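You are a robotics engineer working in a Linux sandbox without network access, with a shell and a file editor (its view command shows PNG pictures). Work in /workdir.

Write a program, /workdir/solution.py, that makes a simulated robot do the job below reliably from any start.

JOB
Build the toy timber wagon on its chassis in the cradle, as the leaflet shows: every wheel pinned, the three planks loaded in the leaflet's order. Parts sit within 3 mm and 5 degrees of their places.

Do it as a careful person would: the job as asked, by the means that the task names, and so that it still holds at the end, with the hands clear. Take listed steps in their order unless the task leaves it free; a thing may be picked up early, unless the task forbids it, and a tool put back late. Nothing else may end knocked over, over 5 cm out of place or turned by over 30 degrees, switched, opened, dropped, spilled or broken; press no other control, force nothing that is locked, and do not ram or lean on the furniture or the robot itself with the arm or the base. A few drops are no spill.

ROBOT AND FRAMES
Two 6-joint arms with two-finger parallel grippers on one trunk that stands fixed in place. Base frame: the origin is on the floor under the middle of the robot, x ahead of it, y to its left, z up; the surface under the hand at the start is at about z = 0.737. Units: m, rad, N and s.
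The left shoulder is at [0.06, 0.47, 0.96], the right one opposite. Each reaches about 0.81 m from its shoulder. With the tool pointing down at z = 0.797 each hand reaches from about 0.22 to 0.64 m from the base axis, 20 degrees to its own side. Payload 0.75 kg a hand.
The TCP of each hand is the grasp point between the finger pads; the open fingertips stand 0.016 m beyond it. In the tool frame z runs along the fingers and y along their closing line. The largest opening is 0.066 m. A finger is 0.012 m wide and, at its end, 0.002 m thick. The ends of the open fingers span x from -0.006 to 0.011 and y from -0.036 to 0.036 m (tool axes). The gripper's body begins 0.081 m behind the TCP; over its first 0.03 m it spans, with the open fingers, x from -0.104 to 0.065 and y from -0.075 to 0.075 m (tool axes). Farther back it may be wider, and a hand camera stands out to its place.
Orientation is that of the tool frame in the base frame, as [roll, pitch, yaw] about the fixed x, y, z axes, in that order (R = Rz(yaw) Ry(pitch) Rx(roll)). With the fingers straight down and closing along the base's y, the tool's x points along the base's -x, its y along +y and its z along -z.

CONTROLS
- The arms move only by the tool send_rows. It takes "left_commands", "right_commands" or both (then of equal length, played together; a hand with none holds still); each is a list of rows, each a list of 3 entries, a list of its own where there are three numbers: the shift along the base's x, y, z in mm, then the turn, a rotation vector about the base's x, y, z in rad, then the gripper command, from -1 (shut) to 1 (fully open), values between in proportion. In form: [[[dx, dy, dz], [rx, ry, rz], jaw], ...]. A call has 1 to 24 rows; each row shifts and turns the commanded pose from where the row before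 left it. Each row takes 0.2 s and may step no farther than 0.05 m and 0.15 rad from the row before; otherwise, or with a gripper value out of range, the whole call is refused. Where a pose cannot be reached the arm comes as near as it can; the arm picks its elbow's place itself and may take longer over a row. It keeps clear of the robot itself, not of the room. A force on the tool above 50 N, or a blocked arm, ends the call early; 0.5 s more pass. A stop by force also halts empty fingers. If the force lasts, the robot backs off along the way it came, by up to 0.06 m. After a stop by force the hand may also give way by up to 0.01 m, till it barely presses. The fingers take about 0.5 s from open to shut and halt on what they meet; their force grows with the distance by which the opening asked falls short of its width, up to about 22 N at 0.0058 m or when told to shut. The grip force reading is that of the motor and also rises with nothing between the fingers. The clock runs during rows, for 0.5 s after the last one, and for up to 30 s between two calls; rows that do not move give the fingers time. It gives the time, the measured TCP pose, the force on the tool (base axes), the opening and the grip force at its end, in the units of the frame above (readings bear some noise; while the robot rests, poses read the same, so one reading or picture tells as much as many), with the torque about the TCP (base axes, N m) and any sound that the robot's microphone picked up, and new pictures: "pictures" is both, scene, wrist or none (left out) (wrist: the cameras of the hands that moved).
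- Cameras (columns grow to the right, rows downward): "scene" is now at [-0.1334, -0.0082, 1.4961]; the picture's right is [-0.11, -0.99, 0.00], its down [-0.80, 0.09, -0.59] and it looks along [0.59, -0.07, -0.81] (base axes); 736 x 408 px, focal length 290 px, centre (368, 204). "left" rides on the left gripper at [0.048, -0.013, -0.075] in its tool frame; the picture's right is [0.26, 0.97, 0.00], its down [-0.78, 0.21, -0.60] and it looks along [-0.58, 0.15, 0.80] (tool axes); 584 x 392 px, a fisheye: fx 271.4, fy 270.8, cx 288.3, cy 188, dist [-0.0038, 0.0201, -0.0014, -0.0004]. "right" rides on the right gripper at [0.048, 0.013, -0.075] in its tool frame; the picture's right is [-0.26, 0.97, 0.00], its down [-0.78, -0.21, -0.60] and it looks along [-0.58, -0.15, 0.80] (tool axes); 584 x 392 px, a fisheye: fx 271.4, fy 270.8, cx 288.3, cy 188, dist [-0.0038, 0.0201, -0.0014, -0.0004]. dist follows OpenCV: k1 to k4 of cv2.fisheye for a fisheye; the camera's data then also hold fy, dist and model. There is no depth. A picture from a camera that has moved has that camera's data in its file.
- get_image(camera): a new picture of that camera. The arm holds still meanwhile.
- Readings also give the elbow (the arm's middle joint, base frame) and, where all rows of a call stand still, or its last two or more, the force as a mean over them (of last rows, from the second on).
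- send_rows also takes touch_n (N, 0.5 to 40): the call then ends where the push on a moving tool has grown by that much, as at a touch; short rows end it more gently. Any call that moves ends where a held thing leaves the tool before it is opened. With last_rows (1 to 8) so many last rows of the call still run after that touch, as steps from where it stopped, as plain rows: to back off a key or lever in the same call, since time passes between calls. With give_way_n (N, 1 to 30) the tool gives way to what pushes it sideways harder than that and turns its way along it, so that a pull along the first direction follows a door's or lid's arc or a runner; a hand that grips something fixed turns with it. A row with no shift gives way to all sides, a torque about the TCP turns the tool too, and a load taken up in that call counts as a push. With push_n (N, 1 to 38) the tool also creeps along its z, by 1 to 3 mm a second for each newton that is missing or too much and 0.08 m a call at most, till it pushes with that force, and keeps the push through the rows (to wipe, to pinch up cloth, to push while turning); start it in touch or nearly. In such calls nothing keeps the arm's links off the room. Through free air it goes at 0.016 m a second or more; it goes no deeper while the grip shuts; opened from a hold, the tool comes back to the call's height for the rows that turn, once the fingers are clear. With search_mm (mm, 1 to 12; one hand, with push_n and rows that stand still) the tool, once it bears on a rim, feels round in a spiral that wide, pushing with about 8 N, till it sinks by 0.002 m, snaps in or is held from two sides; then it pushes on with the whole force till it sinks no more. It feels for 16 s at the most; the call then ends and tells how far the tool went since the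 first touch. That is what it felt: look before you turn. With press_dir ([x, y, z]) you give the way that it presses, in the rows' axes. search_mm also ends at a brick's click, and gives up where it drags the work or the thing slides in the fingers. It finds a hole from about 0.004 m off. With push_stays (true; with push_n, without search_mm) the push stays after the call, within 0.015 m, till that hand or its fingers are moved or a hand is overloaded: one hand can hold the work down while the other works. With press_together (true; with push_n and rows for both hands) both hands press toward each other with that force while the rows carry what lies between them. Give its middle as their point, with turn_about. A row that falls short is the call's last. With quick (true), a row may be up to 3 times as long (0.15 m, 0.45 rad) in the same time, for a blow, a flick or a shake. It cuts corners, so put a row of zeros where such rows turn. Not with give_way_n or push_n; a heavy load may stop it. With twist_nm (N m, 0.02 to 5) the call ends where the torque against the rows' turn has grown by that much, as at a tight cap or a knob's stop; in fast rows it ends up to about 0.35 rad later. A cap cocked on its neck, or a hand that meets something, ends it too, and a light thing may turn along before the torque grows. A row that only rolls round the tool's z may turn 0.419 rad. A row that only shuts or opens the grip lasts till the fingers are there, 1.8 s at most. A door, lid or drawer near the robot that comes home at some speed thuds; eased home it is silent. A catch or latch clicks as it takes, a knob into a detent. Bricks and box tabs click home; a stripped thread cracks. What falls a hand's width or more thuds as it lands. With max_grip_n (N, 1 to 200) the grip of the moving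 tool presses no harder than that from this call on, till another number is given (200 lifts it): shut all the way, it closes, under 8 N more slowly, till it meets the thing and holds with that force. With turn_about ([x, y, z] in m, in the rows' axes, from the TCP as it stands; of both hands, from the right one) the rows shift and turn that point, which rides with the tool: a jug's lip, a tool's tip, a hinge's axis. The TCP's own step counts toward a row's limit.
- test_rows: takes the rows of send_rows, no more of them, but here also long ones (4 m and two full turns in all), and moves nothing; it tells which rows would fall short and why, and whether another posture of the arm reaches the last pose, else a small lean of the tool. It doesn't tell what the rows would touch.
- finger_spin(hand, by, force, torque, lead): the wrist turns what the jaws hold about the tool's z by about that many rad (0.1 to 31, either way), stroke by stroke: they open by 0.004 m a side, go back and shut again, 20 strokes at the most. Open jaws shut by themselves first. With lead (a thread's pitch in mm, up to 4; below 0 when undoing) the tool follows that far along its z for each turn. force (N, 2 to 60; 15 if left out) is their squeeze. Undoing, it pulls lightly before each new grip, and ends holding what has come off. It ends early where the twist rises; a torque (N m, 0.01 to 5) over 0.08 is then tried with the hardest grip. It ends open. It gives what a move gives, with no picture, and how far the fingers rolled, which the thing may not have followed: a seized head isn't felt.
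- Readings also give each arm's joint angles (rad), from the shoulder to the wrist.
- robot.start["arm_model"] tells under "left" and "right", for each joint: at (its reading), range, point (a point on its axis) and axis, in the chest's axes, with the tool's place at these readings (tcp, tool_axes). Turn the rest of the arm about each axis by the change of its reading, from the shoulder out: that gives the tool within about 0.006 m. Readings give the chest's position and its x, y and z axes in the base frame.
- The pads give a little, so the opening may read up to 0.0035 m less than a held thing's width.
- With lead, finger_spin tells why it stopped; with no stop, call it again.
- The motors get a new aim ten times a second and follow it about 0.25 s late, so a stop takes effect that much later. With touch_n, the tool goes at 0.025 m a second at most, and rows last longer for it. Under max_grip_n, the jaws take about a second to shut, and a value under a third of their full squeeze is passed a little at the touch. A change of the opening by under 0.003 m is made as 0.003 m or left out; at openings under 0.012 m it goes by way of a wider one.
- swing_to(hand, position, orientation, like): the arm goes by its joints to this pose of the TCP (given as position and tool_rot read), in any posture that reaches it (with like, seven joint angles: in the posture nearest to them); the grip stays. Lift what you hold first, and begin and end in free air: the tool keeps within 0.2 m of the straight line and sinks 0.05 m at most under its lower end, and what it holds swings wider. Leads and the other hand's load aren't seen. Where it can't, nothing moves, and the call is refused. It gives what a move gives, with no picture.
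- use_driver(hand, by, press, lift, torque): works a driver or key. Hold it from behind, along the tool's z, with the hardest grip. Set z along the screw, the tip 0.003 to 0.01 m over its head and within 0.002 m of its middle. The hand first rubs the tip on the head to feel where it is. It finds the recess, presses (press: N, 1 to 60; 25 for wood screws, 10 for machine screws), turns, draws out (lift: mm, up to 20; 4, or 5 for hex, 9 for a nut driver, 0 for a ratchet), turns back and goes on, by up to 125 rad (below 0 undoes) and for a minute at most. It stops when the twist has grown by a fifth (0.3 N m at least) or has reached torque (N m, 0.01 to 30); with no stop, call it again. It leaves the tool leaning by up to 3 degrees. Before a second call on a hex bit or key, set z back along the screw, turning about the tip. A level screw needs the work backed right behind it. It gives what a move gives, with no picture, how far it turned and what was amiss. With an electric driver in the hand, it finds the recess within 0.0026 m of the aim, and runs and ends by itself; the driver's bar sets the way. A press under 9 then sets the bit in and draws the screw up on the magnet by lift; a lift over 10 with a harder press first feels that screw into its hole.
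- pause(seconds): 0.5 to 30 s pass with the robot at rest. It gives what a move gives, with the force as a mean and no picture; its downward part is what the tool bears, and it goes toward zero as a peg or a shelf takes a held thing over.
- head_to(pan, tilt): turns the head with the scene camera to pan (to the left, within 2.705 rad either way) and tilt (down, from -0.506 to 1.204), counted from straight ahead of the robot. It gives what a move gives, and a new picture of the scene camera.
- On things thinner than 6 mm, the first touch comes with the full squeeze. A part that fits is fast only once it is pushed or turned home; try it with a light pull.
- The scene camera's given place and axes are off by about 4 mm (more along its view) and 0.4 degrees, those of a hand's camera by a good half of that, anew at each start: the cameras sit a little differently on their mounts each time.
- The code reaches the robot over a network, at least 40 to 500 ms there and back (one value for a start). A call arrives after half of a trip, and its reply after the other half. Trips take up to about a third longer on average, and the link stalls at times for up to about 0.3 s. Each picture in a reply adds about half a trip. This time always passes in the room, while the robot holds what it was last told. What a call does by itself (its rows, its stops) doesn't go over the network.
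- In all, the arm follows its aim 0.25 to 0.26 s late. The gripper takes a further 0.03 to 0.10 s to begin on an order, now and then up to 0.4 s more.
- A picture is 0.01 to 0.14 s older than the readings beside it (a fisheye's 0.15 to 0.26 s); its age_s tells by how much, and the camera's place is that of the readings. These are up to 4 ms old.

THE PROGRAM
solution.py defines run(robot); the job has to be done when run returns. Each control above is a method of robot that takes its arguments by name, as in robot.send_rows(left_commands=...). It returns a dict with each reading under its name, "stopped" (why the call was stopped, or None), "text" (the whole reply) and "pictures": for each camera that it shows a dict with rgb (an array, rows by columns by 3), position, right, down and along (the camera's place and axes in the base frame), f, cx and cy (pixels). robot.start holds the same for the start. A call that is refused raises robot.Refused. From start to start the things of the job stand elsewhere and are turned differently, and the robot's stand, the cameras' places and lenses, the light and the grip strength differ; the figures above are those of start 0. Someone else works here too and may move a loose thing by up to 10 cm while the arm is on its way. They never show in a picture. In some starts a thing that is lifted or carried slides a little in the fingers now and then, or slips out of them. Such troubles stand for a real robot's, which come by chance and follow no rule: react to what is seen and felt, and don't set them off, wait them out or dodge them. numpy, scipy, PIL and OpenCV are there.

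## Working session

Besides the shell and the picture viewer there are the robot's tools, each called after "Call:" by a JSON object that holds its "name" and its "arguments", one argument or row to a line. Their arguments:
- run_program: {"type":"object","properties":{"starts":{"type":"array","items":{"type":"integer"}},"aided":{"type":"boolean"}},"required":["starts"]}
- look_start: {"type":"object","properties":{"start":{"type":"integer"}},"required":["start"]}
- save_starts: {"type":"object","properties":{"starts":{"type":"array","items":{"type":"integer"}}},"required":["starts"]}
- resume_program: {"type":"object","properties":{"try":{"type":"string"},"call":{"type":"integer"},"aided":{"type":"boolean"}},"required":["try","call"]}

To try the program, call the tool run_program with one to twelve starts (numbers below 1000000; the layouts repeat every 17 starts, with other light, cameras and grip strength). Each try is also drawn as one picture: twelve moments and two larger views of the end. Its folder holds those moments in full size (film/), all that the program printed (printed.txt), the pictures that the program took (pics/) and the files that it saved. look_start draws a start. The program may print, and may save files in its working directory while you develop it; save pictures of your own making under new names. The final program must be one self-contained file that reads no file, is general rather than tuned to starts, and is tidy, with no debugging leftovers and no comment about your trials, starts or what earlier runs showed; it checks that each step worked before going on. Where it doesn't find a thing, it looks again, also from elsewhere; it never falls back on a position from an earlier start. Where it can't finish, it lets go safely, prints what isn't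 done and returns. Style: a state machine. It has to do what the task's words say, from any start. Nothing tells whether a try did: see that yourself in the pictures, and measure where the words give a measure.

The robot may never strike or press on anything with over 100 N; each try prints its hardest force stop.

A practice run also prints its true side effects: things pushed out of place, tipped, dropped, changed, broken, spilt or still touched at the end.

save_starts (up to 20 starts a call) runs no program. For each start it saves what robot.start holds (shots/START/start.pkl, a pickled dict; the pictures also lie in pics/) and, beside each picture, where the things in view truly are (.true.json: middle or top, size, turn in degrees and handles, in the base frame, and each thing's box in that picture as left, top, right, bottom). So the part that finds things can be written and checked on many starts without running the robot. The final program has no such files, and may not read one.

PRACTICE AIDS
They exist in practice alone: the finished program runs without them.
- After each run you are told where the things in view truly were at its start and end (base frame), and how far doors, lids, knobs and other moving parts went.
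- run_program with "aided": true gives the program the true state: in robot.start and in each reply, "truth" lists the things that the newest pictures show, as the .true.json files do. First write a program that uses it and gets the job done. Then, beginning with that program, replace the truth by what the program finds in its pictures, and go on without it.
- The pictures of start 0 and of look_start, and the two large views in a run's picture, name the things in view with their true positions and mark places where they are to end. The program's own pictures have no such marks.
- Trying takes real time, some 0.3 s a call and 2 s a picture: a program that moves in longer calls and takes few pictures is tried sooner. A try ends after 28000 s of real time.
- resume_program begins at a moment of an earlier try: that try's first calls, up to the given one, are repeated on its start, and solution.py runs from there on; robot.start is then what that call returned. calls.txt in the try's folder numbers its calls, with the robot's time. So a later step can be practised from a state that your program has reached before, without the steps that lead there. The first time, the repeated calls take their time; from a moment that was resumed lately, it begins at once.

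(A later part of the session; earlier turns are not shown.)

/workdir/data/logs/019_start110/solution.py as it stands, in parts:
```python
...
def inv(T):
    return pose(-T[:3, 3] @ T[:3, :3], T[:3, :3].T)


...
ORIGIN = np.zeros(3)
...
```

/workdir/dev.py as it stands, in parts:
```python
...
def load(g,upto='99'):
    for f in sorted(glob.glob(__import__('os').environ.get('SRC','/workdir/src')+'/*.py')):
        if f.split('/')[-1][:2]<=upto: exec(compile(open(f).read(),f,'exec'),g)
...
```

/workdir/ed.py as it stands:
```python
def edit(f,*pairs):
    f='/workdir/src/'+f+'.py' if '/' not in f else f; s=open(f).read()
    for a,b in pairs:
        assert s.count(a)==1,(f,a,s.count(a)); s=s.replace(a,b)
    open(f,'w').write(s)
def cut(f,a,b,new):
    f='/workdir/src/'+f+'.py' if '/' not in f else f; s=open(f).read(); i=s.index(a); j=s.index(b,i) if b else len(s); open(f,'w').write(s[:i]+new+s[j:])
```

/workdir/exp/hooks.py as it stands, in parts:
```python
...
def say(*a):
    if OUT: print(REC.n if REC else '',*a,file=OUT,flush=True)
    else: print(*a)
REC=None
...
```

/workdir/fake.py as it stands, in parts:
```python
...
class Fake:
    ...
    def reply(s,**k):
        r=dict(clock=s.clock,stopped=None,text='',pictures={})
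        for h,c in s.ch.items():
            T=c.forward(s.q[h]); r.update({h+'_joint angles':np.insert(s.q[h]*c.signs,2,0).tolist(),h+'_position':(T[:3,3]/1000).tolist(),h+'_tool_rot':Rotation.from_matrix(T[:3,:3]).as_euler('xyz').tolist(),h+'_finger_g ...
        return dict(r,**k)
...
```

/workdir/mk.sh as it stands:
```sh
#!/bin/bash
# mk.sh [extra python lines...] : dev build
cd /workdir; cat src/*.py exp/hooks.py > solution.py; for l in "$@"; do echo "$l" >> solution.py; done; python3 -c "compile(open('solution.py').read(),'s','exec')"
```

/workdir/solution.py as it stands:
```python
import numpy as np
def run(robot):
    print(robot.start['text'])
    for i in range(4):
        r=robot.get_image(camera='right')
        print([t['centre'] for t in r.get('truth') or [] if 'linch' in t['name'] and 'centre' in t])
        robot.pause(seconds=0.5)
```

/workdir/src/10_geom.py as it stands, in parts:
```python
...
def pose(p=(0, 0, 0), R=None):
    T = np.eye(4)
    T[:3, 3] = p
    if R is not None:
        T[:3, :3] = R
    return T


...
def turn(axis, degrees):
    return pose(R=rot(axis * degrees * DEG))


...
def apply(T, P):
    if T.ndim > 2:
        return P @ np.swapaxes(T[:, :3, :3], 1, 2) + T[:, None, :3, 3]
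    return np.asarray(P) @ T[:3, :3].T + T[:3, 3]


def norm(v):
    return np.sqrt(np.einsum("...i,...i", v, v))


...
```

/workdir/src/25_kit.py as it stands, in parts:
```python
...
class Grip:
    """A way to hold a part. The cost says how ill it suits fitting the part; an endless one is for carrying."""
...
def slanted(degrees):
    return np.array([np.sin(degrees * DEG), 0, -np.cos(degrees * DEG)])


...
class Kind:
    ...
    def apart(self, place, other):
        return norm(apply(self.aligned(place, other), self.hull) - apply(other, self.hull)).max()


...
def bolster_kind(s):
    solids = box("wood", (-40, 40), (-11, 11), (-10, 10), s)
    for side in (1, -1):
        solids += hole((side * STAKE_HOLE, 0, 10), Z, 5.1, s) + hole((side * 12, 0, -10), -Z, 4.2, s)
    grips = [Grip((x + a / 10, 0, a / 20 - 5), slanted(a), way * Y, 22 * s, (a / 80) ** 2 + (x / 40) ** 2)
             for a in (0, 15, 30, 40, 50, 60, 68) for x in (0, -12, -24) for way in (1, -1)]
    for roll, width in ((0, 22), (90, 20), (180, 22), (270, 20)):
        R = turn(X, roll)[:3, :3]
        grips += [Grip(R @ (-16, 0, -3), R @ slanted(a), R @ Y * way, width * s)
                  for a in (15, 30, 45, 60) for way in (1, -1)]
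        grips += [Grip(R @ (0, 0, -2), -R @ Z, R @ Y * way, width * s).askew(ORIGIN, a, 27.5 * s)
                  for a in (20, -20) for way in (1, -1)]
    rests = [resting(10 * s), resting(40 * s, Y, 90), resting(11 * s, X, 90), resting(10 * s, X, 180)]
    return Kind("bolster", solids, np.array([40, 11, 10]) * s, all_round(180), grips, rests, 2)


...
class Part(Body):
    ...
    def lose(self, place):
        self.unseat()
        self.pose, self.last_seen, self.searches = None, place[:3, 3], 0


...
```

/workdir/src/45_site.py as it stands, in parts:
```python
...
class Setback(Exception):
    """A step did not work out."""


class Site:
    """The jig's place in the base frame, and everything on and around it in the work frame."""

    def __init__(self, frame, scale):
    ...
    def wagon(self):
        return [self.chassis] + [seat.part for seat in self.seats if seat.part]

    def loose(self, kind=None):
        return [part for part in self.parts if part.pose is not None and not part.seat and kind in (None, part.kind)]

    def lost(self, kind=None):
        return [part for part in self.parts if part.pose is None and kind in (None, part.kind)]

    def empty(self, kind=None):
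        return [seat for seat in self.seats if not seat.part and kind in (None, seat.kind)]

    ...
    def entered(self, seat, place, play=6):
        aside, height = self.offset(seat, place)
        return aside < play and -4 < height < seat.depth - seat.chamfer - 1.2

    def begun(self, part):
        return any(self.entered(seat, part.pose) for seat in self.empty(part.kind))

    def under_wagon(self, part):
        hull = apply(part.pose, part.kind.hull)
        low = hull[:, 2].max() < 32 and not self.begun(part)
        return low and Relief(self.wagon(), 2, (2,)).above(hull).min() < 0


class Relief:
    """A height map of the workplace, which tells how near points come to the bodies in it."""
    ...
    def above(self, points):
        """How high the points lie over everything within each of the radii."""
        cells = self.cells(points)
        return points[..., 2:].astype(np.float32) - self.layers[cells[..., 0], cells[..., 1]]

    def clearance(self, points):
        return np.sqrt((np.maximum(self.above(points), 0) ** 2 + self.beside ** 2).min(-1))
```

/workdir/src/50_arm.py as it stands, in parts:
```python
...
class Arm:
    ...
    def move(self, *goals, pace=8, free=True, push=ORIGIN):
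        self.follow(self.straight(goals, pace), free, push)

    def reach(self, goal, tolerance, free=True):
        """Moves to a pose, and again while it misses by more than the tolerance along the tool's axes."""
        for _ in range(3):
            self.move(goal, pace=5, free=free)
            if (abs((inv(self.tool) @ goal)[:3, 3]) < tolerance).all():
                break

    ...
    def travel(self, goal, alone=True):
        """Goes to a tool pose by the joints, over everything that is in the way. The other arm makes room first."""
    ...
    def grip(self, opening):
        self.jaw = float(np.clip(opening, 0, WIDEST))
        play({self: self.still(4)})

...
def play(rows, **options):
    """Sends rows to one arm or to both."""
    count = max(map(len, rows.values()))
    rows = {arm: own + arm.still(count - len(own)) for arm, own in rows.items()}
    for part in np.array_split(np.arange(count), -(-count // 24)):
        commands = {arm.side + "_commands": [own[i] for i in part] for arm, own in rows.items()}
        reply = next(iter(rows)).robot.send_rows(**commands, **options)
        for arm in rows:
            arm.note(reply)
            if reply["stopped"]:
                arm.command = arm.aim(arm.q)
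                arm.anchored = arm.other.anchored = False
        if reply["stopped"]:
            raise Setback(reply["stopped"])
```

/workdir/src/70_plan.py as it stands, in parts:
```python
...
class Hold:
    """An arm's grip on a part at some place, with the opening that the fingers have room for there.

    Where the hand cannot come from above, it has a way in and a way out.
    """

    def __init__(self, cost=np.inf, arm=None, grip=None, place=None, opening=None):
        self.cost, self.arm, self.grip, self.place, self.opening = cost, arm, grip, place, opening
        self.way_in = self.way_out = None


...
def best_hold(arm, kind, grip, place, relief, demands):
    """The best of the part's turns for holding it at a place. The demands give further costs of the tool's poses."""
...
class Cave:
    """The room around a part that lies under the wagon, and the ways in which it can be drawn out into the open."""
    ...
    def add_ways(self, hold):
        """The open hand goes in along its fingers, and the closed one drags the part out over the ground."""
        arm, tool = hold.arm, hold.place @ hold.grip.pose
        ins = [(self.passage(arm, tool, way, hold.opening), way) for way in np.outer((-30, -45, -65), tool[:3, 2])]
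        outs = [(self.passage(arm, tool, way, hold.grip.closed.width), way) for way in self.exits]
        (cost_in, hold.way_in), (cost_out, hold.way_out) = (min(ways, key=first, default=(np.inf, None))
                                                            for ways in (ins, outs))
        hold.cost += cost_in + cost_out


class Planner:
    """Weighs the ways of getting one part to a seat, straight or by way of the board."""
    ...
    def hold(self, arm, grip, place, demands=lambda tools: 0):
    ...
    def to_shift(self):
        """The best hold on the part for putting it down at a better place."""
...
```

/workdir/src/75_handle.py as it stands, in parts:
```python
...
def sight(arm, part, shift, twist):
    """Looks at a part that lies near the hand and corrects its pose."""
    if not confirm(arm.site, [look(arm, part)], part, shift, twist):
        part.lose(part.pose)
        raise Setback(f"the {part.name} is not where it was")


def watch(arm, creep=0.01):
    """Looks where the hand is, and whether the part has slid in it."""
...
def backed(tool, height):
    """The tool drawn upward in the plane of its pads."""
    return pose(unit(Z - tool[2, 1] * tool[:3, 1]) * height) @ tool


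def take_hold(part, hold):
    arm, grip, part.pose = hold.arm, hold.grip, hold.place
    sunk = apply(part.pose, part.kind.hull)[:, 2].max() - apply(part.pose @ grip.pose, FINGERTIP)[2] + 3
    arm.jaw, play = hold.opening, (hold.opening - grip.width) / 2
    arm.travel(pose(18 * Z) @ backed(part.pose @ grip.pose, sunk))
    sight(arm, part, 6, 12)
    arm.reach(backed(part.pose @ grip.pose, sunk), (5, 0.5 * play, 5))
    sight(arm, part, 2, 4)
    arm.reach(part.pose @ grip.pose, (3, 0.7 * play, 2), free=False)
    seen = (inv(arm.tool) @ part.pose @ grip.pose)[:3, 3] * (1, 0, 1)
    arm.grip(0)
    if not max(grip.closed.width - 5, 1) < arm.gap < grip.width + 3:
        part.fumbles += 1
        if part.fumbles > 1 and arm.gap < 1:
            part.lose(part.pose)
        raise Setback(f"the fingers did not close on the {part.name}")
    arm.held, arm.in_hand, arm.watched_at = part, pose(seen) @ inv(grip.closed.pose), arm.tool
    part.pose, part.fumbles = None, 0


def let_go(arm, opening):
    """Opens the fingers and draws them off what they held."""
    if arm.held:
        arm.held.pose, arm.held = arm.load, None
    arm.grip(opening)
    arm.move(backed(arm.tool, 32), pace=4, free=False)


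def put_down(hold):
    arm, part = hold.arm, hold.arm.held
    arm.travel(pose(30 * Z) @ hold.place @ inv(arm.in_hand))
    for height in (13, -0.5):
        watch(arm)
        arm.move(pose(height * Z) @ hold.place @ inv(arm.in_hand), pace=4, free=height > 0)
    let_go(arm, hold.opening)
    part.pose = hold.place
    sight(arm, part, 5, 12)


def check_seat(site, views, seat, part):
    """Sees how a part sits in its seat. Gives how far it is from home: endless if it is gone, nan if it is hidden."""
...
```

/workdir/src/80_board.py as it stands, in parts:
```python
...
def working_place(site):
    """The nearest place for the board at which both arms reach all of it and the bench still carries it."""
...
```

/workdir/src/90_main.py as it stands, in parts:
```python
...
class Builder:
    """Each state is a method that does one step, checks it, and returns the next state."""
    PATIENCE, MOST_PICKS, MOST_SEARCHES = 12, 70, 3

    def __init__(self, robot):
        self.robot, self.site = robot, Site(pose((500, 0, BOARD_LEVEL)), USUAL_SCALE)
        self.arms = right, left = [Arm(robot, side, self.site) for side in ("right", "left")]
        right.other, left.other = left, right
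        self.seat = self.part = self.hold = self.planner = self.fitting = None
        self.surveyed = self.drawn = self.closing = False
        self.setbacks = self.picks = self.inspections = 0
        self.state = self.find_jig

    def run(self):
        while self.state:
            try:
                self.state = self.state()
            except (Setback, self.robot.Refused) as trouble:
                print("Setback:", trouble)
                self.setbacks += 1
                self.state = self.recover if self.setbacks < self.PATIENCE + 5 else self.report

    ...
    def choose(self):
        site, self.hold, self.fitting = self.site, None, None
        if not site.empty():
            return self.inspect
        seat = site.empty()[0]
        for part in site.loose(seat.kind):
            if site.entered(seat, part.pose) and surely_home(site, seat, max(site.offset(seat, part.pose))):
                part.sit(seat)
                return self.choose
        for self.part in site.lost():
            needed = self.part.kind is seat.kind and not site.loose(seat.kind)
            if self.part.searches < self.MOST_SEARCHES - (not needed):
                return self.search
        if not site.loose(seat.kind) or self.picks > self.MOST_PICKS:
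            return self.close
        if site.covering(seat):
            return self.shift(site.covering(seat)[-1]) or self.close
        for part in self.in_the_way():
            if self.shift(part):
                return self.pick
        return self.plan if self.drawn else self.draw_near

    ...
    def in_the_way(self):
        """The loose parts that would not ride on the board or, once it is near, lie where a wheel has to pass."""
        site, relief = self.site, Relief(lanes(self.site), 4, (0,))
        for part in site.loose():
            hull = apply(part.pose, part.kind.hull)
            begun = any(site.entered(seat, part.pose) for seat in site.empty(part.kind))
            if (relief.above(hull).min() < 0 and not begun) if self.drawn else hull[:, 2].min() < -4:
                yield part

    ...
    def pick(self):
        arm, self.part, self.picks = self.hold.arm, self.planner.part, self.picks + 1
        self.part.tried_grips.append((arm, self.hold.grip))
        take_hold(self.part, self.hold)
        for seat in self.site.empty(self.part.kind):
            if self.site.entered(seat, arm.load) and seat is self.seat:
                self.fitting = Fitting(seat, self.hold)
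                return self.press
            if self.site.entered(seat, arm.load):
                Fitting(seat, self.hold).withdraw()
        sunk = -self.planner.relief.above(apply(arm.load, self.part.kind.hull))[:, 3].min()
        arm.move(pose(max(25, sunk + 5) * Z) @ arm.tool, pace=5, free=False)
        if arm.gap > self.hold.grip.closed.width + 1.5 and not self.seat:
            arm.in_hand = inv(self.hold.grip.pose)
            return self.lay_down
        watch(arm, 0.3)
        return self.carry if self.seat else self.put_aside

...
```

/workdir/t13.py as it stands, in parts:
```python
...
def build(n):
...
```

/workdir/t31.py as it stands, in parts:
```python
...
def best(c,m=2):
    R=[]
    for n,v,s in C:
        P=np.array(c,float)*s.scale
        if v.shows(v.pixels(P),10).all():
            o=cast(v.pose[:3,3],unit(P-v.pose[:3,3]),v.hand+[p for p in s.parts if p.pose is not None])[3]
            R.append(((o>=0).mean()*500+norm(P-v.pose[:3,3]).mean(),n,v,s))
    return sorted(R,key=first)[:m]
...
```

View /workdir/v/a.png

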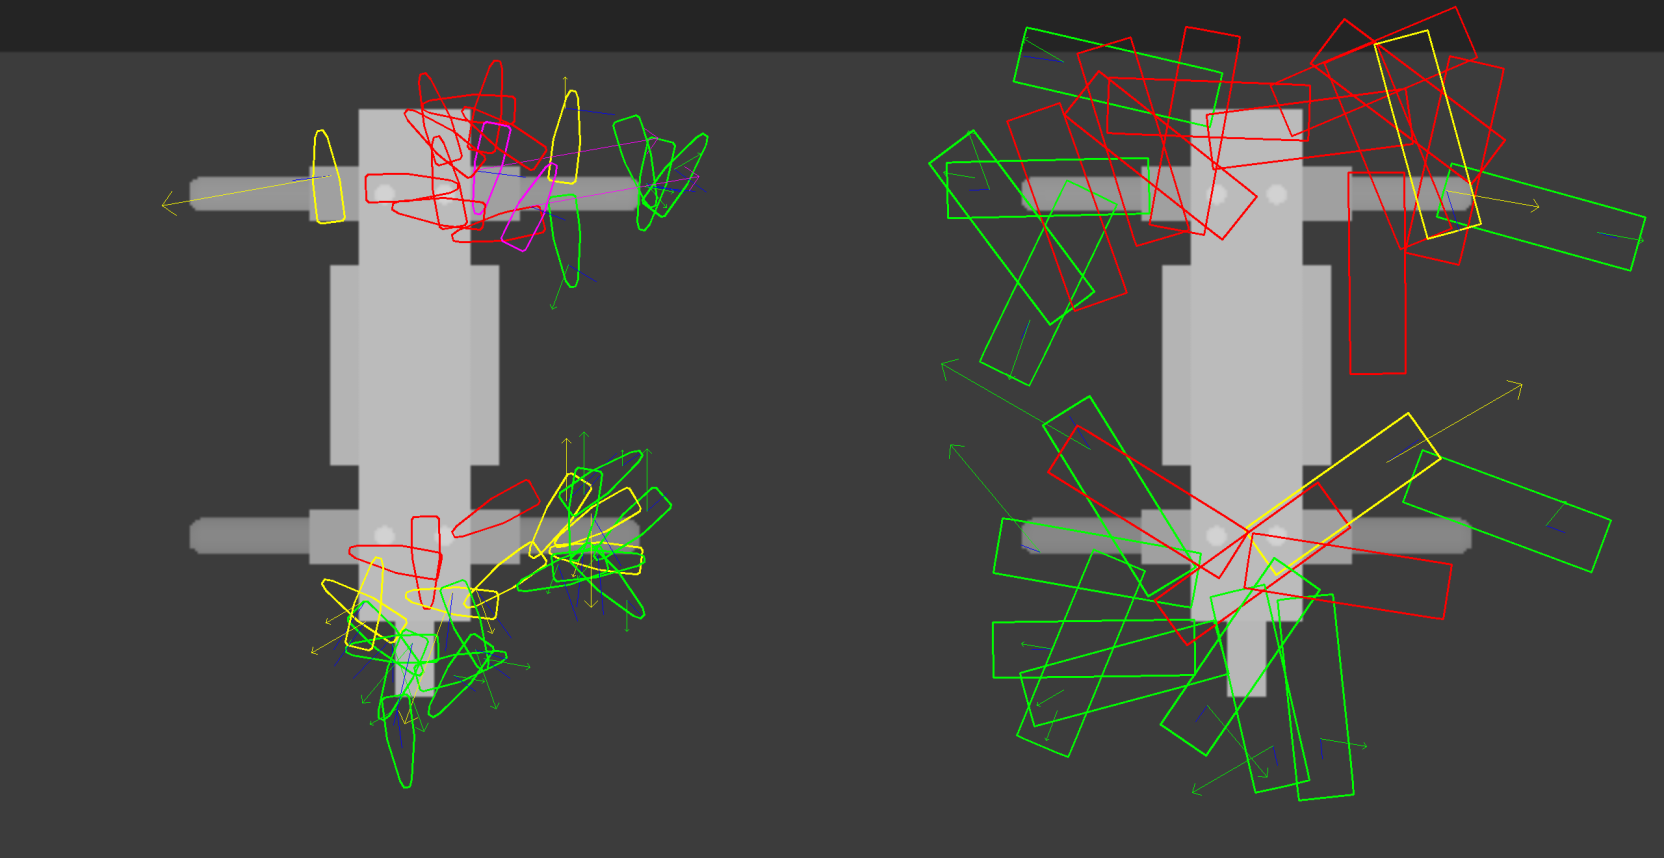

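```bash
cd /workdir && cat > e2.py <<'E'
from ed import *
edit('45_site',('''    """A step did not work out."""
''','''    """A step did not work out."""


class Blocked(Setback):
    """An arm was held up by something."""
'''))
edit('50_arm',('''            raise Setback(reply["stopped"])''','''            raise (Setback if any(arm.held and arm.gap < 1 for arm in rows) else Blocked)(reply["stopped"])'''))
edit('70_plan',('''    Where the hand cannot come from above, it has a way in and a way out.
''','''    Under the wagon, the hand comes in from one side and drags the part out to one side.
'''),('self.way_in = self.way_out = None','self.way_in = self.way_out = ORIGIN'),
('default=(np.inf, None)','default=(np.inf, ORIGIN)'))
cut('75_handle','def take_hold','def put_down','''def take_hold(part, hold):
    def poised():
        return backed(pose(hold.way_in) @ part.pose @ grip.pose, max(sunk - hold.way_in[2], 0))

    arm, grip, part.pose = hold.arm, hold.grip, hold.place
    sunk = apply(part.pose, part.kind.hull)[:, 2].max() - apply(part.pose @ grip.pose, FINGERTIP)[2] + 3
    arm.jaw, play = hold.opening, (hold.opening - grip.width) / 2
    arm.travel(pose(18 * Z) @ poised())
    sight(arm, part, 6, 12)
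    arm.reach(poised(), (5, 0.5 * play, 5))
    sight(arm, part, 2, 4)
    if hold.way_in.any() and part.kind.apart(part.pose, hold.place) > 3.5:
        raise Setback(f"the {part.name} lies otherwise than it seemed")
    arm.reach(part.pose @ grip.pose, (3, 0.7 * play, 2), free=False)
    seen = (inv(arm.tool) @ part.pose @ grip.pose)[:3, 3] * (1, 0, 1)
    arm.grip(0)
    if not max(grip.closed.width - 5, 1) < arm.gap < grip.width + 3:
        part.fumbles += 1
        if part.fumbles > 1 and arm.gap < 1:
            part.lose(part.pose)
        let_go(arm, hold.opening, hold.way_in)
        raise Setback(f"the fingers did not close on the {part.name}")
    arm.held, arm.in_hand, arm.watched_at = part, pose(seen) @ inv(grip.closed.pose), arm.tool
    part.pose, part.fumbles = None, 0


def let_go(arm, opening, way=ORIGIN):
    """Opens the fingers and draws them off what they held, upward unless a way is given."""
    if arm.held:
        arm.held.pose, arm.held = arm.load, None
    arm.grip(opening)
    arm.move(pose(way) @ arm.tool if way.any() else backed(arm.tool, 32), pace=4, free=False)


def lift_out(hold, relief):
    """Brings the held part into free air. One that is caught on something is put back."""
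    arm, part = hold.arm, hold.arm.held
    stops = [arm.tool, pose(hold.way_out + Z) @ arm.tool] if hold.way_out.any() else [arm.tool]
    sunk = -relief.above(apply(stops[-1] @ arm.in_hand, part.kind.hull))[:, 3].min()
    stops.append(pose(max(25, sunk + 5) * Z) @ stops[-1])
    for passed, stop in enumerate(stops[1:]):
        with contextlib.suppress(Blocked):
            arm.move(stop, pace=5, free=False)
        if norm((stop - arm.tool)[:3, 3]) > 15:
            arm.move(*stops[passed::-1], pace=5, free=False)
            let_go(arm, hold.opening, hold.way_in)
            raise Blocked(f"the {part.name} is caught on something")


''')
edit('90_main',('''        sunk = -self.planner.relief.above(apply(arm.load, self.part.kind.hull))[:, 3].min()
        arm.move(pose(max(25, sunk + 5) * Z) @ arm.tool, pace=5, free=False)
''','''        lift_out(self.hold, self.planner.relief)
'''))
E
grep -h "!!" data/logs/01[578]*/dev.txt | sed 's/^[0-9]* *//' | cut -c1-230 | sed 's/[0-9.]\+/N/g' | sort | uniq -c | sort -rn | head -20; cat /tmp/bash_jobs.1000/1830b735d059/stdout
```

```text
      6 !! ['heard: thud'] {'stopped': None, 'heard': 'thud'}
      4 !! ['stopped in row N (left hand): the held thing left the tool; the commanded pose is now the measured one'] {'stopped': 'stopped in row N (left hand): the held thing left the tool; the commanded pose is now the measured one', 's
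      1 !! ['stopped in row N (right hand): the force on the tool passed its limit at N N (the readings are from after the stop); the commanded pose is now the measured one'] {'stopped': 'stopped in row N (right hand): the force on the
      1 !! ['heard: thud, thud'] {'stopped': None, 'heard': 'thud, thud'}
      1 !! ['heard: thud', 'stopped in row N (left hand): the held thing left the tool; the commanded pose is now the measured one'] {'stopped': 'stopped in row N (left hand): the held thing left the tool; the commanded pose is now the 
      1 !! INJECT pull
```

```bash
cat /tmp/bash_jobs.1000/1830b735d059/stdout; cd /workdir; sed -i 's/raise (Setback if any(arm.held and arm.gap < 1 for arm in rows) else Blocked)/raise (Setback if "left the tool" in reply["stopped"] else Blocked)/' e2.py; python3 e2.py
```

```text
83 205 662s
103 221 709s
0 7 bolster [-51.  47.   9.] True
1 7 bolster [-56.  55.  10.] True
9 8 bolster [-43. -57.  10.] True
9 15 linchpin [ 165. -172.   -6.] False
9 15 linchpin [ 170. -161.   -6.] False
9 16 linchpin [ 169. -168.   -6.] False
14 8 bolster [ -5. -45.  10.] True
16 7 bolster [-191.  170.   -2.] False
612 cave 42 bad 8 >13 1
```

View /workdir/v/a.png

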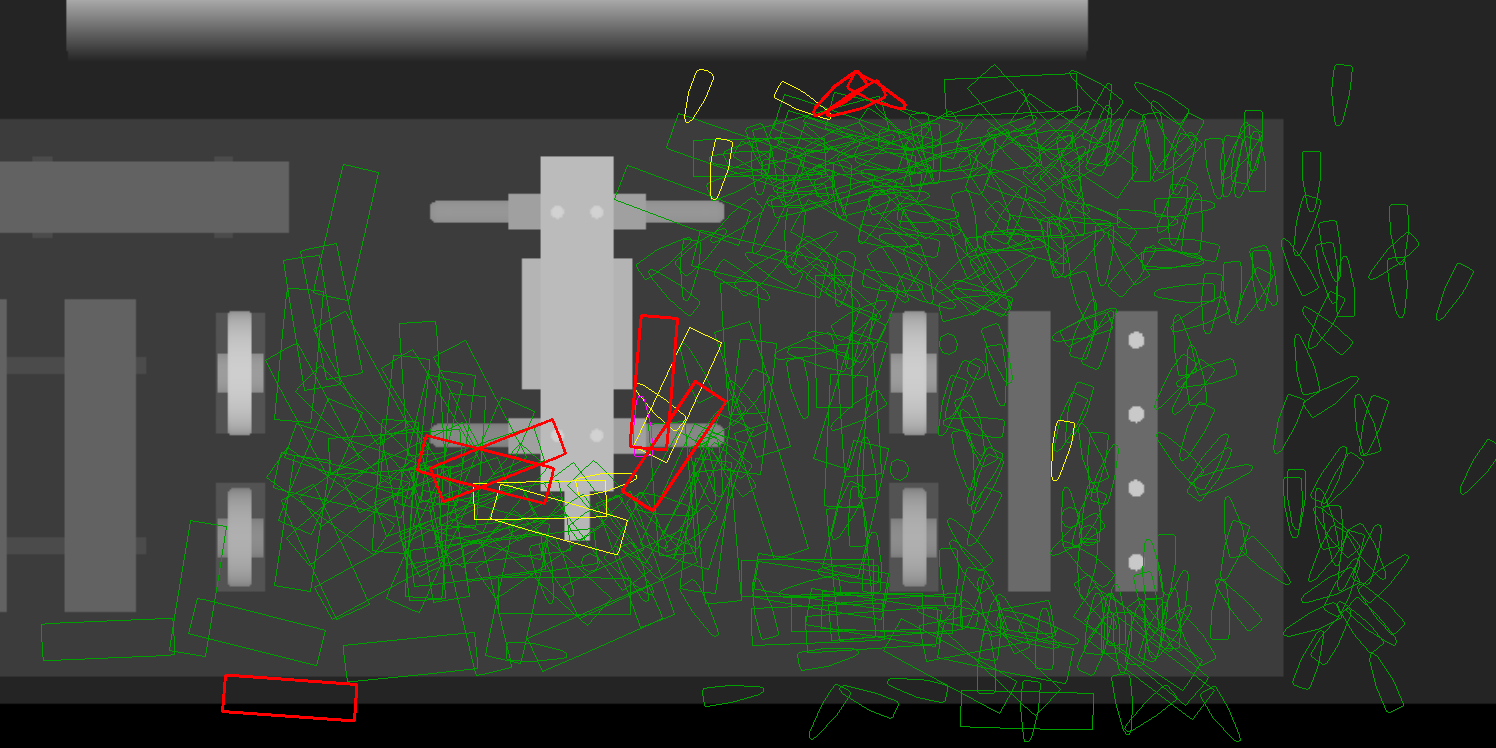

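```bash
cd /workdir && cat > e.py <<'E'
from ed import *
edit('25_kit',('''        grips += [Grip(R @ (-16, 0, -3), R @ slanted(a), R @ Y * way, width * s)
                  for a in (15, 30, 45, 60) for way in (1, -1)]
''','''        grips += [Grip(R @ (-16, 0, -3), R @ slanted(a), R @ Y * way, width * s)
                  for a in (15, 30, 45, 60) for way in (1, -1)]
        grips += [Grip(R @ (7 - 40 * s, 0, -2), R @ slanted(a), R @ Y * way, width * s, risk=1)
                  for a in (-25, 0, 20, 40) for way in (1, -1)]
'''))
edit('90_main',('''    PATIENCE, MOST_PICKS, MOST_SEARCHES = 12, 70, 3
''','''    PATIENCE, MOST_SECONDS, MOST_SEARCHES, MOST_LOST = 12, 3300, 3, 8
'''),
('self.setbacks = self.picks = self.inspections = 0','self.setbacks = self.inspections = 0'),
('''                self.setbacks += 1
''','''                self.setbacks += 5 if isinstance(trouble, Blocked) else 1
'''),
('''        seat = site.empty()[0]
        for part in site.loose(seat.kind):
''','''        overdue = max(arm.reply["clock"] for arm in self.arms) - self.robot.start["clock"] > self.MOST_SECONDS
        if overdue or len(site.lost()) > self.MOST_LOST:
            return self.close
        seat = site.empty()[0]
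        for part in site.loose(seat.kind):
'''),
('''        if not site.loose(seat.kind) or self.picks > self.MOST_PICKS:''','''        if not site.loose(seat.kind):'''),
('''lie where a wheel has to pass."""''','''lie under the wagon or in a lane."""'''),
('''            begun = any(site.entered(seat, part.pose) for seat in site.empty(part.kind))
            if (relief.above(hull).min() < 0 and not begun) if self.drawn else hull[:, 2].min() < -4:
''','''            in_lane = relief.above(hull).min() < 0 and not site.begun(part)
            if (in_lane or site.under_wagon(part)) if self.drawn else hull[:, 2].min() < -4:
'''),
('''        arm, self.part, self.picks = self.hold.arm, self.planner.part, self.picks + 1
''','''        arm, self.part = self.hold.arm, self.planner.part
'''))
E
python3 e.py; cat > t50.py <<'E'
from t13 import *
R=sum((pickle.load(open(f,'rb'))[1] for f in glob.glob('data/md_*.pkl')),[])
for lay,i,name,T,c,cave in R:
    if c>8 and cave:
        b=build(lay); site=b.site; site.frame=working_place(site); part=site.parts[i]; part.pose=T; t0=time.time()
        h=Planner(site,b.arms,part,site.empty(part.kind)).to_shift()
        print(lay,name,T[:2,3].round(),'%.1f -> %.1f'%(c,h.cost),h.way_in,h.way_out,h.grip and (h.grip.risk,round(h.opening-h.grip.width)),'%.0fs'%(time.time()-t0))
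E
python3 t50.py; cat fake.py
```

```text
0 bolster [-51.  47.] inf -> 14.9 [-7.051 17.948 22.981] [-66.   0.   0.] (1, 13) 2s
1 bolster [-86.  11.] 8.8 -> 5.2 [-2.816 -9.867 28.191] [-30.   0.   0.] (1, 13) 2s
1 bolster [-56.  55.] inf -> inf [0. 0. 0.] [0. 0. 0.] None 4s
2 linchpin [-25. -55.] 12.3 -> 16.6 [  6.875 -16.985  23.754] [16.914 -6.156  0.   ] (4.0, 5) 7s
4 bolster [-74.  22.] 9.0 -> 7.7 [-0.23  10.258 28.191] [-21.     36.373   0.   ] (1, 5) 3s
6 linchpin [-40. -38.] 15.2 -> 15.2 [  0.845 -14.976  25.981] [-11.461 -64.997   0.   ] (2.0, 5) 5s
9 bolster [-12. -59.] 8.3 -> 10.3 [ -1.844 -11.139  27.794] [ 33.829 -12.313   0.   ] (2.8, 13) 3s
9 bolster [-43. -57.] inf -> 10.3 [ 4.6   -4.525 29.298] [ -8.335 -47.271   0.   ] (2, 13) 3s
9 linchpin [-65.  -7.] 10.8 -> 10.8 [-11.488  -9.295  26.108] [-22.981 -19.284   0.   ] (3.0, 5) 6s
13 linchpin [130. -85.] 9.5 -> 9.5 [ -4.19  -22.596  19.284] [  3.126 -17.727   0.   ] (1.0, 13) 3s
14 bolster [ -5. -45.] inf -> inf [0. 0. 0.] [0. 0. 0.] None 5s
# fake.py layout seed [pdrop] [pmove] : runs solution.py on a crude offline stand-in (logic test only); output in /tmp/fake/L_S
import sys,os,pickle,glob,time
os.environ['OMP_NUM_THREADS']=os.environ['OPENBLAS_NUM_THREADS']='1'
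src=open(os.environ.get('SOL','/workdir/solution.py')).read(); ARGS=sys.argv[1:]
d='/tmp/fake/'+'_'.join(ARGS[:2]); os.makedirs(d,exist_ok=True); os.chdir(d)
exec(compile(src,'solution.py','exec')); cv2.setNumThreads(1)
class U(pickle.Unpickler):
    def persistent_load(s,i): return None if i=='REC' else globals()[i]
def truth_of(layout):
    for d in sorted(glob.glob('/workdir/data/logs/01[4-9]*')+glob.glob('/workdir/data/logs/02*'))[::-1]:
        if int(d.split('start')[1])%17==layout:
            for f in sorted(glob.glob(d+'/ck*.pkl'))[:1]:
                s=U(open(f,'rb')).load()[0].site
                return s
class Fake:
    class Refused(Exception): pass
    def __init__(s,layout,seed,pdrop=0,pmove=0):
        s.rng=np.random.default_rng(int(seed)); s.pdrop,s.pmove=pdrop,pmove; s.S=pickle.load(open('/workdir/shots/0/start.pkl','rb')); t=truth_of(int(layout))
        s.w=Site(t.frame,t.scale)
        for p,o in zip(s.w.parts,t.parts):
            if p.pose is None: s.fall(p,o.pose if o.pose is not None else pose((0,-120,0)),o.pose is None)
        s.ch={h:Chain(s.S['arm_model'][h],s.S['chest position']) for h in('left','right')}; s.q={h:c.read(s.S,h) for h,c in s.ch.items()}
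        s.cmd={h:s.ch[h].forward(s.q[h]) for h in s.ch}; s.mount={h:inv(s.cmd[h])@View(s.S['pictures'][h]).told for h in s.ch}
        s.gap=dict.fromkeys(s.ch,66.); s.held=dict.fromkeys(s.ch); s.clock=0; s.start=s.S; s.A={h:Arm(s,h,s.w) for h in s.ch}
    def tool(s,h): return inv(s.w.frame)@s.ch[h].forward(s.q[h])
    def fall(s,p,T,wild=False):
        k=p.kind; p.pose=None
        for seat in s.w.seats:
            if seat.kind is k and (s.w.entered(seat,T,3) or s.w.entered(seat,pose(s.w.home(seat)[:3,2]*6)@T,4)): p.pose=s.w.home(seat)@pose(Z*max(s.w.offset(seat,T)[1],0)*('wheel' in k.name)); return
        for b in k.berths:
            if k.apart(T,b)<8: p.pose=b; return
        ground,allr=Relief([s.w.jig]+s.w.room(),2,(0,)),Relief(s.w.scene(),2,(0,))
        for i in range(300):
            C=[r@t for r in k.rests[:None if not wild else 1+3*(k.name=='bolster')] for t in k.turns]; r=C[s.rng.integers(len(C))] if wild else max(C,key=lambda r:r[2,:3]@T[2,:3])
            P=pose(T[:3,3]*(1,1,0)+np.r_[s.rng.normal(0,i*1.0+1e-3,2),0])@turn(Z,s.rng.uniform(0,360) if wild else rotvec(T@inv(r))[2]/DEG)@r; H=apply(P,k.hull); g=H[:,2]-allr.above(H)[:,0]
            if np.ptp(g)<.5 and -13<g.max()<1:
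                p.pose=pose(g.max()*Z)@P
                if hasattr(s,'clock'): print('FAKE fell',k.name,p.pose[:3,3].round(),p.pose[:3,2].round(2),flush=True)
                return
        print('FAKE: part gone',k.name)
    def step(s,h,jaw):
        q=s.ch[h].inverse(s.cmd[h])[0]; sag,fr=s.A[h].burden(s.q[h]); q=q-sag; s.q[h]=np.clip(s.q[h],q-fr,q+fr); T=s.tool(h); H=s.held[h]
        if H and H[0] is not s.w.jig: H[0].pose=T@H[1]
        if H and jaw>s.gap[h]+.5:
            s.held[h]=None
            if H[0] is not s.w.jig: s.fall(H[0],H[0].pose)
        elif H: return
        if jaw<s.gap[h]-.01:
            for b in s.w.known(s.w.chassis):
                d=[min(cast(apply(T,(x,k*s.gap[h]/2,z)),-k*T[None,:3,1],[Body('',b.solids[b is s.w.jig:],b.pose)])[0][0] for x in(-1,3.8,8.6) for z in(15.5,12,8)) for k in(1,-1)] if b is s.w.jig or norm(b.pose[:3,3]-T[:3,3])<90 else [np.inf]
                if s.gap[h]-sum(d)>jaw:
                    s.gap[h]-=sum(d)+1; s.held[h]=(b,pose((d[0]-d[1])/2*Y)@inv(T)@b.pose); return
        s.gap[h]=jaw
    def reply(s,**k):
        r=dict(clock=s.clock,stopped=None,text='',pictures={})
        for h,c in s.ch.items():
            T=c.forward(s.q[h]); r.update({h+'_joint angles':np.insert(s.q[h]*c.signs,2,0).tolist(),h+'_position':(T[:3,3]/1000).tolist(),h+'_tool_rot':Rotation.from_matrix(T[:3,:3]).as_euler('xyz').tolist(),h+'_finger_gap':s.gap[h]/1000,h+'_ft_force':[0,0,0]})
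        return dict(r,**k)
    def send_rows(s,**k):
        R={h:k[h+'_commands'] for h in s.ch if h+'_commands' in k}; n=len(next(iter(R.values()))); assert 1<=n<=24; s.clock+=.2*n+.8
        for i in range(n):
            both=all(H and H[0] is s.w.jig for H in s.held.values()); a=np.array([s.tool(h)[:3,3] for h in s.ch])
            for h in R:
                d,r,j=R[h][i]; assert norm(np.array(d,float))<=50 and norm(np.array(r,float))<=.15 and abs(j)<=1
                s.cmd[h]=pose(s.cmd[h][:3,3]+d,rot(r)@s.cmd[h][:3,:3]); s.step(h,(j+1)*33)
            if both:
                b=np.array([s.tool(h)[:3,3] for h in s.ch]); M=pose((b-a).mean(0)*(1,1,0))@about(a.mean(0),rot(np.cross(unit(a[1]-a[0]),unit(b[1]-b[0]))[2]*Z)); s.w.frame=s.w.frame@M
                for p in s.w.loose():
                    if apply(p.pose,p.kind.hull)[:,2].min()<-5: p.pose=inv(M)@p.pose
        for h,H in s.held.items():
            if H and H[0] is not s.w.jig and n>5 and s.rng.random()<s.pdrop:
                s.fall(H[0],H[0].pose,True); s.held[h]=None; s.gap[h]=0; return s.reply(stopped='dropped',text='FAKE drop %s %s'%(H[0].name,H[0].pose is not None and H[0].pose[:3,2:].T.round(1).tolist()))
        if s.rng.random()<s.pmove:
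            L=[p for p in s.w.loose() if abs(p.pose[1,3])>90 and all(not H or H[0] is not p for H in s.held.values())]
            if L: p=L[s.rng.integers(len(L))]; s.fall(p,pose(np.r_[s.rng.uniform(-60,60,2),0])@p.pose,True); return s.reply(text='FAKE move %s %s'%(p.name,p.pose is not None and p.pose[:3,2:].T.round(1).tolist()))
        return s.reply()
    def swing_to(s,hand,position,orientation,like):
        s.cmd[hand]=pose(np.array(position)*1000,Rotation.from_euler('xyz',orientation).as_matrix()); s.step(hand,s.gap[hand]); s.step(hand,s.gap[hand]); return s.reply()
    def head_to(s,**k): return s.get_image('scene')
    def get_image(s,camera):
        p=dict(s.S['pictures'][camera]); v=View(p); B=s.w.scene(); s.clock+=.5
        if camera!='scene':
            T=s.ch[camera].forward(s.q[camera])@s.mount[camera]; p.update(position=T[:3,3]/1000,right=T[:3,0],down=T[:3,1],along=T[:3,2]); v.told=T
            B=B+[Body('h',finger_solids(s.gap[camera])+palm_solids(s.gap[camera]),s.tool(camera))]
        v.pose=inv(s.w.frame)@v.told; px=np.moveaxis(np.indices(v.rgb.shape[:2])[::-1],0,-1).reshape(-1,2)*1.
        out=[cast(v.pose[:3,3],v.rays(c),B)[1:3] for c in np.array_split(px,8)]; paint,n=map(np.concatenate,zip(*out))
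        im=(np.float32(list(COLOURS.values()))[paint]*np.exp(.55*(np.maximum(n[:,2:],0)-1)+.08*n[:,1:2])).reshape(v.rgb.shape)
        p['rgb']=np.uint8(np.clip(cv2.GaussianBlur(im,(0,0),.7)+s.rng.normal(0,2,im.shape),0,255)); return s.reply(pictures={camera:p})
F=Fake(*map(float,ARGS)); t0=time.time(); run(F)
for p in F.w.parts:
    if p.pose is None or not any(p.kind is s.kind and s.kind.apart(p.pose,F.w.home(s))<3 for s in F.w.seats): print('  loose',p.name,p.pose is not None and (p.pose[:3,3].round(),p.pose[:3,2].round(2)))
print(ARGS,'FAKE seated',sum(any(p.kind is s.kind and p.pose is not None and s.kind.apart(p.pose,F.w.home(s))<3 for p in F.w.parts) for s in F.w.seats),'board',way_to(F.w,F.w.first_frame).round(),'%.0fs'%(time.time()-t0))
```

```bash
cd /workdir && python3 - <<'E'
from ed import *
edit('90_main',('''        overdue = max(arm.reply["clock"] for arm in self.arms) - self.robot.start["clock"] > self.MOST_SECONDS
        if overdue or len(site.lost()) > self.MOST_LOST:
''','''        if max(arm.reply["clock"] for arm in self.arms) > self.MOST_SECONDS or len(site.lost()) > self.MOST_LOST:
'''))
E
cat > exp/cave.py <<'E'

# ======== fault injection: tuck parts under the wagon
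TUCKS=5; _plan=Builder.plan; TRNG=None
def tuck(b):
    global TUCKS,TRNG
    site=b.site; TRNG=TRNG or np.random.default_rng(int(site.scale*1e6))
    left=[p for p in site.loose() if site.under_wagon(p)]
    if left or site.lost(): print('STILL UNDER',[(p.name,p.pose[:2,3].round()) for p in left],len(site.lost()))
    if not TUCKS: raise SystemExit
    TUCKS-=1; b.setbacks=0
    for _ in range(12):
        name='bolster' if TRNG.random()<.35 else 'linchpin'
        L=[p for p in site.loose() if p.name==name and p not in left]; part=L[TRNG.integers(len(L))]; kind=part.kind; T0=part.pose
        P0=Planner(site,b.arms,part,[]); C=Cave(site,part,P0.relief); W=Relief(site.wagon(),1,(0,))
        while True:
            T=pose((TRNG.uniform(-110,130),TRNG.uniform(-100,100 if name=='bolster' else 30),0))@turn(Z,TRNG.uniform(0,360))@kind.rests[0]
            pts=apply(T,np.vstack([kind.hull*f for f in (1,.7,.4)]))
            if C.clearance(pts*(1,1,.8)+3*Z).min()>2.5 and (W.above(pts)<0).mean()>.3: break
        part.pose=T; P1=Planner(site,b.arms,part,[]); best=(np.inf,)
        for arm in b.arms:
            for g in kind.grips:
                if g.closed is g:
                    h0=best_hold(arm,kind,g,T0,P0.relief,lambda t:0)
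                    if h0.cost<7:
                        h1=P1.hold(arm,g,T); best=min(best,(h0.cost+h1.cost,h0,h1),key=first)
        part.pose=T0
        if best[0]<17: break
    else: return b.choose
    _,h0,h1=best; arm=h0.arm; b.hold,b.part,b.planner,b.seat=h0,part,Planner(site,b.arms,part,site.empty(kind)),None
    say('!! INJECT tuck',name,T[:3,3],T[:3,2]); take_hold(part,h0); lift_out(h0,P0.relief); watch(arm,.3)
    at=lambda d:pose(d)@h1.place@inv(arm.in_hand)
    arm.travel(at(h1.way_out+30*Z)); watch(arm); arm.reach(at(h1.way_out+10*Z),(2,2,2)); watch(arm); arm.move(at(h1.way_out+Z),pace=4,free=False); arm.reach(at(ORIGIN),(2,1.5,2),free=False)
    let_go(arm,h1.opening,h1.way_in); part.lose(T0); print('tuck',name,T[:2,3].round(),REC.n)
    return b.choose
tuck.__name__='plan'; Builder.plan=tuck
E
./mk.sh "$(cat exp/cave.py)" "LIMIT=1500; TUCKS=3"; (timeout 550 python3 fake.py 10 1 2>&1 | tail -12 &); timeout 550 python3 fake.py 6 1 2>&1 | grep -v loose | tail; grep -hE "SETBACK|INJECT|-> " /tmp/fake/{6,10}_1/dev.txt | cut -c1-170
```

```text
tuck bolster [-104.   -1.] 159
FAKE fell bolster [-130.  114.   10.] [0. 0. 1.]
FAKE fell linchpin [-19. -87.   5.] [0.6 0.8 0. ]
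tuck linchpin [-31. -69.] 207
FAKE fell linchpin [-130. -134.    5.] [-1.  0.  0.]
FAKE fell bolster [37. 81. 10.] [0. 0. 1.]
tuck bolster [82. 53.] 261
FAKE fell bolster [-130.  114.   10.] [0. 0. 1.]
seated 0 calls 286 clock 608 cpu 128
['6', '1'] FAKE seated 0 board 53.0 140s
100    bolster [-63.5 132.    9.6] -> None left cost 0.37 grip 2 risk 0 open 34 toolz [ -0.   0. -10.]
120    linchpin [ -66.8 -131.5    5.2] -> None right cost 2.93 grip 21 risk 1.0 open 48 toolz [ -0.  -0. -10.]
141 !! INJECT tuck bolster [-103.6   -1.4    9.6] [0. 0. 1.]
168    bolster [-128.8   11.     9.6] -> None left cost 1.57 grip 2 risk 0 open 34 toolz [  0.   0. -10.]
186 !! INJECT tuck linchpin [-30.6 -68.9   5.3] [0.6 0.8 0. ]
221    linchpin [-19.1 -87.3   5.3] -> None right cost 3.01 grip 21 risk 1.0 open 48 toolz [-1.4  1.1 -9.8]
240 !! INJECT tuck bolster [82.3 52.8  9.6] [0. 0. 1.]
268    bolster [36.6 80.6  9.6] -> None left cost 0.39 grip 4 risk 0 open 34 toolz [ -0.  -0. -10.]
103    linchpin [ 111.9 -128.7    5.3] -> None right cost 2.87 grip 40 risk 0 open 20 toolz [ 2.9 -0.8 -9.5]
120 !! INJECT tuck bolster [97.7 73.2  9.7] [0. 0. 1.]
157    bolster [113.1  89.3   9.7] -> None left cost 0.84 grip 10 risk 0 open 34 toolz [ 0.8 -2.5 -9.7]
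175 !! INJECT tuck bolster [ 93.3 -80.5   9.7] [0. 0. 1.]
219    bolster [115.4 -84.8   9.6] -> None right cost 1.00 grip 17 risk 0 open 34 toolz [ 1.2  4.9 -8.7]
239 !! INJECT tuck bolster [-91.4  -7.7   9.7] [0. 0. 1.]
```

```bash
cd /workdir && sed -i 's/Relief(s.w.scene(),2,(0,))$/Relief(s.w.scene(*[s.w.chassis][wild:]),2,(0,))/' fake.py && grep -c 'wild:\])' fake.py; (timeout 550 python3 fake.py 10 1 2>&1 | grep -v loose | tail -4 &); timeout 550 python3 fake.py 6 1 2>&1 | grep -v loose | tail -4; sleep 20; grep -hE "SETBACK|INJECT|-> " /tmp/fake/{6,10}_1/dev.txt | cut -c1-170
```

```text
1
tuck bolster [82. 53.] 263
FAKE fell bolster [-130.  114.   10.] [0. 0. 1.]
seated 0 calls 290 clock 630 cpu 130
['6', '1'] FAKE seated 0 board 53.0 143s
tuck bolster [-91.  -8.] 249
FAKE fell bolster [-130. -134.   10.] [0. 0. 1.]
seated 0 calls 273 clock 596 cpu 137
['10', '1'] FAKE seated 0 board 136.0 150s
100    bolster [-63.5 132.    9.6] -> None left cost 0.37 grip 2 risk 0 open 34 toolz [ -0.   0. -10.]
120    linchpin [ -66.8 -131.5    5.2] -> None right cost 2.93 grip 21 risk 1.0 open 48 toolz [ -0.  -0. -10.]
141 !! INJECT tuck bolster [-103.6   -1.4    9.6] [0. 0. 1.]
165    bolster [-103.4   -1.5    9.5] -> None left cost 2.19 grip 5 risk 0 open 34 toolz [ -0.   0. -10.]
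188 !! INJECT tuck linchpin [-30.6 -68.9   5.3] [0.6 0.8 0. ]
222    linchpin [-30.7 -68.8   5.2] -> None right cost 5.59 grip 21 risk 1.0 open 48 toolz [-2.7  2.2 -9.4]
242 !! INJECT tuck bolster [82.3 52.8  9.6] [0. 0. 1.]
270    bolster [82.  52.9  9.6] -> None left cost 5.03 grip 16 risk 0 open 26 toolz [ 4.1 -2.8 -8.7]
103    linchpin [ 111.9 -128.7    5.3] -> None right cost 2.87 grip 40 risk 0 open 20 toolz [ 2.9 -0.8 -9.5]
120 !! INJECT tuck bolster [97.7 73.2  9.7] [0. 0. 1.]
157    bolster [97.5 73.5  9.6] -> None left cost 2.33 grip 10 risk 0 open 34 toolz [ 0.7 -2.5 -9.7]
176 !! INJECT tuck bolster [ 93.3 -80.5   9.7] [0. 0. 1.]
210    bolster [ 92.8 -80.7   9.7] -> None right cost 2.40 grip 17 risk 0 open 34 toolz [ 1.2  4.9 -8.7]
231 !! INJECT tuck bolster [-91.4  -7.7   9.7] [0. 0. 1.]
255    bolster [-91.2  -7.9   9.7] -> None right cost 2.32 grip 10 risk 0 open 34 toolz [ 2.3  1.2 -9.7]
```

```bash
cd /workdir && sed -i 's/TRNG.random()<.35/TRNG.random()<.12/' exp/cave.py && ./mk.sh "$(cat exp/cave.py)" "LIMIT=1100; TUCKS=4"; rm -rf runs/*
```

```text
(no output)
```

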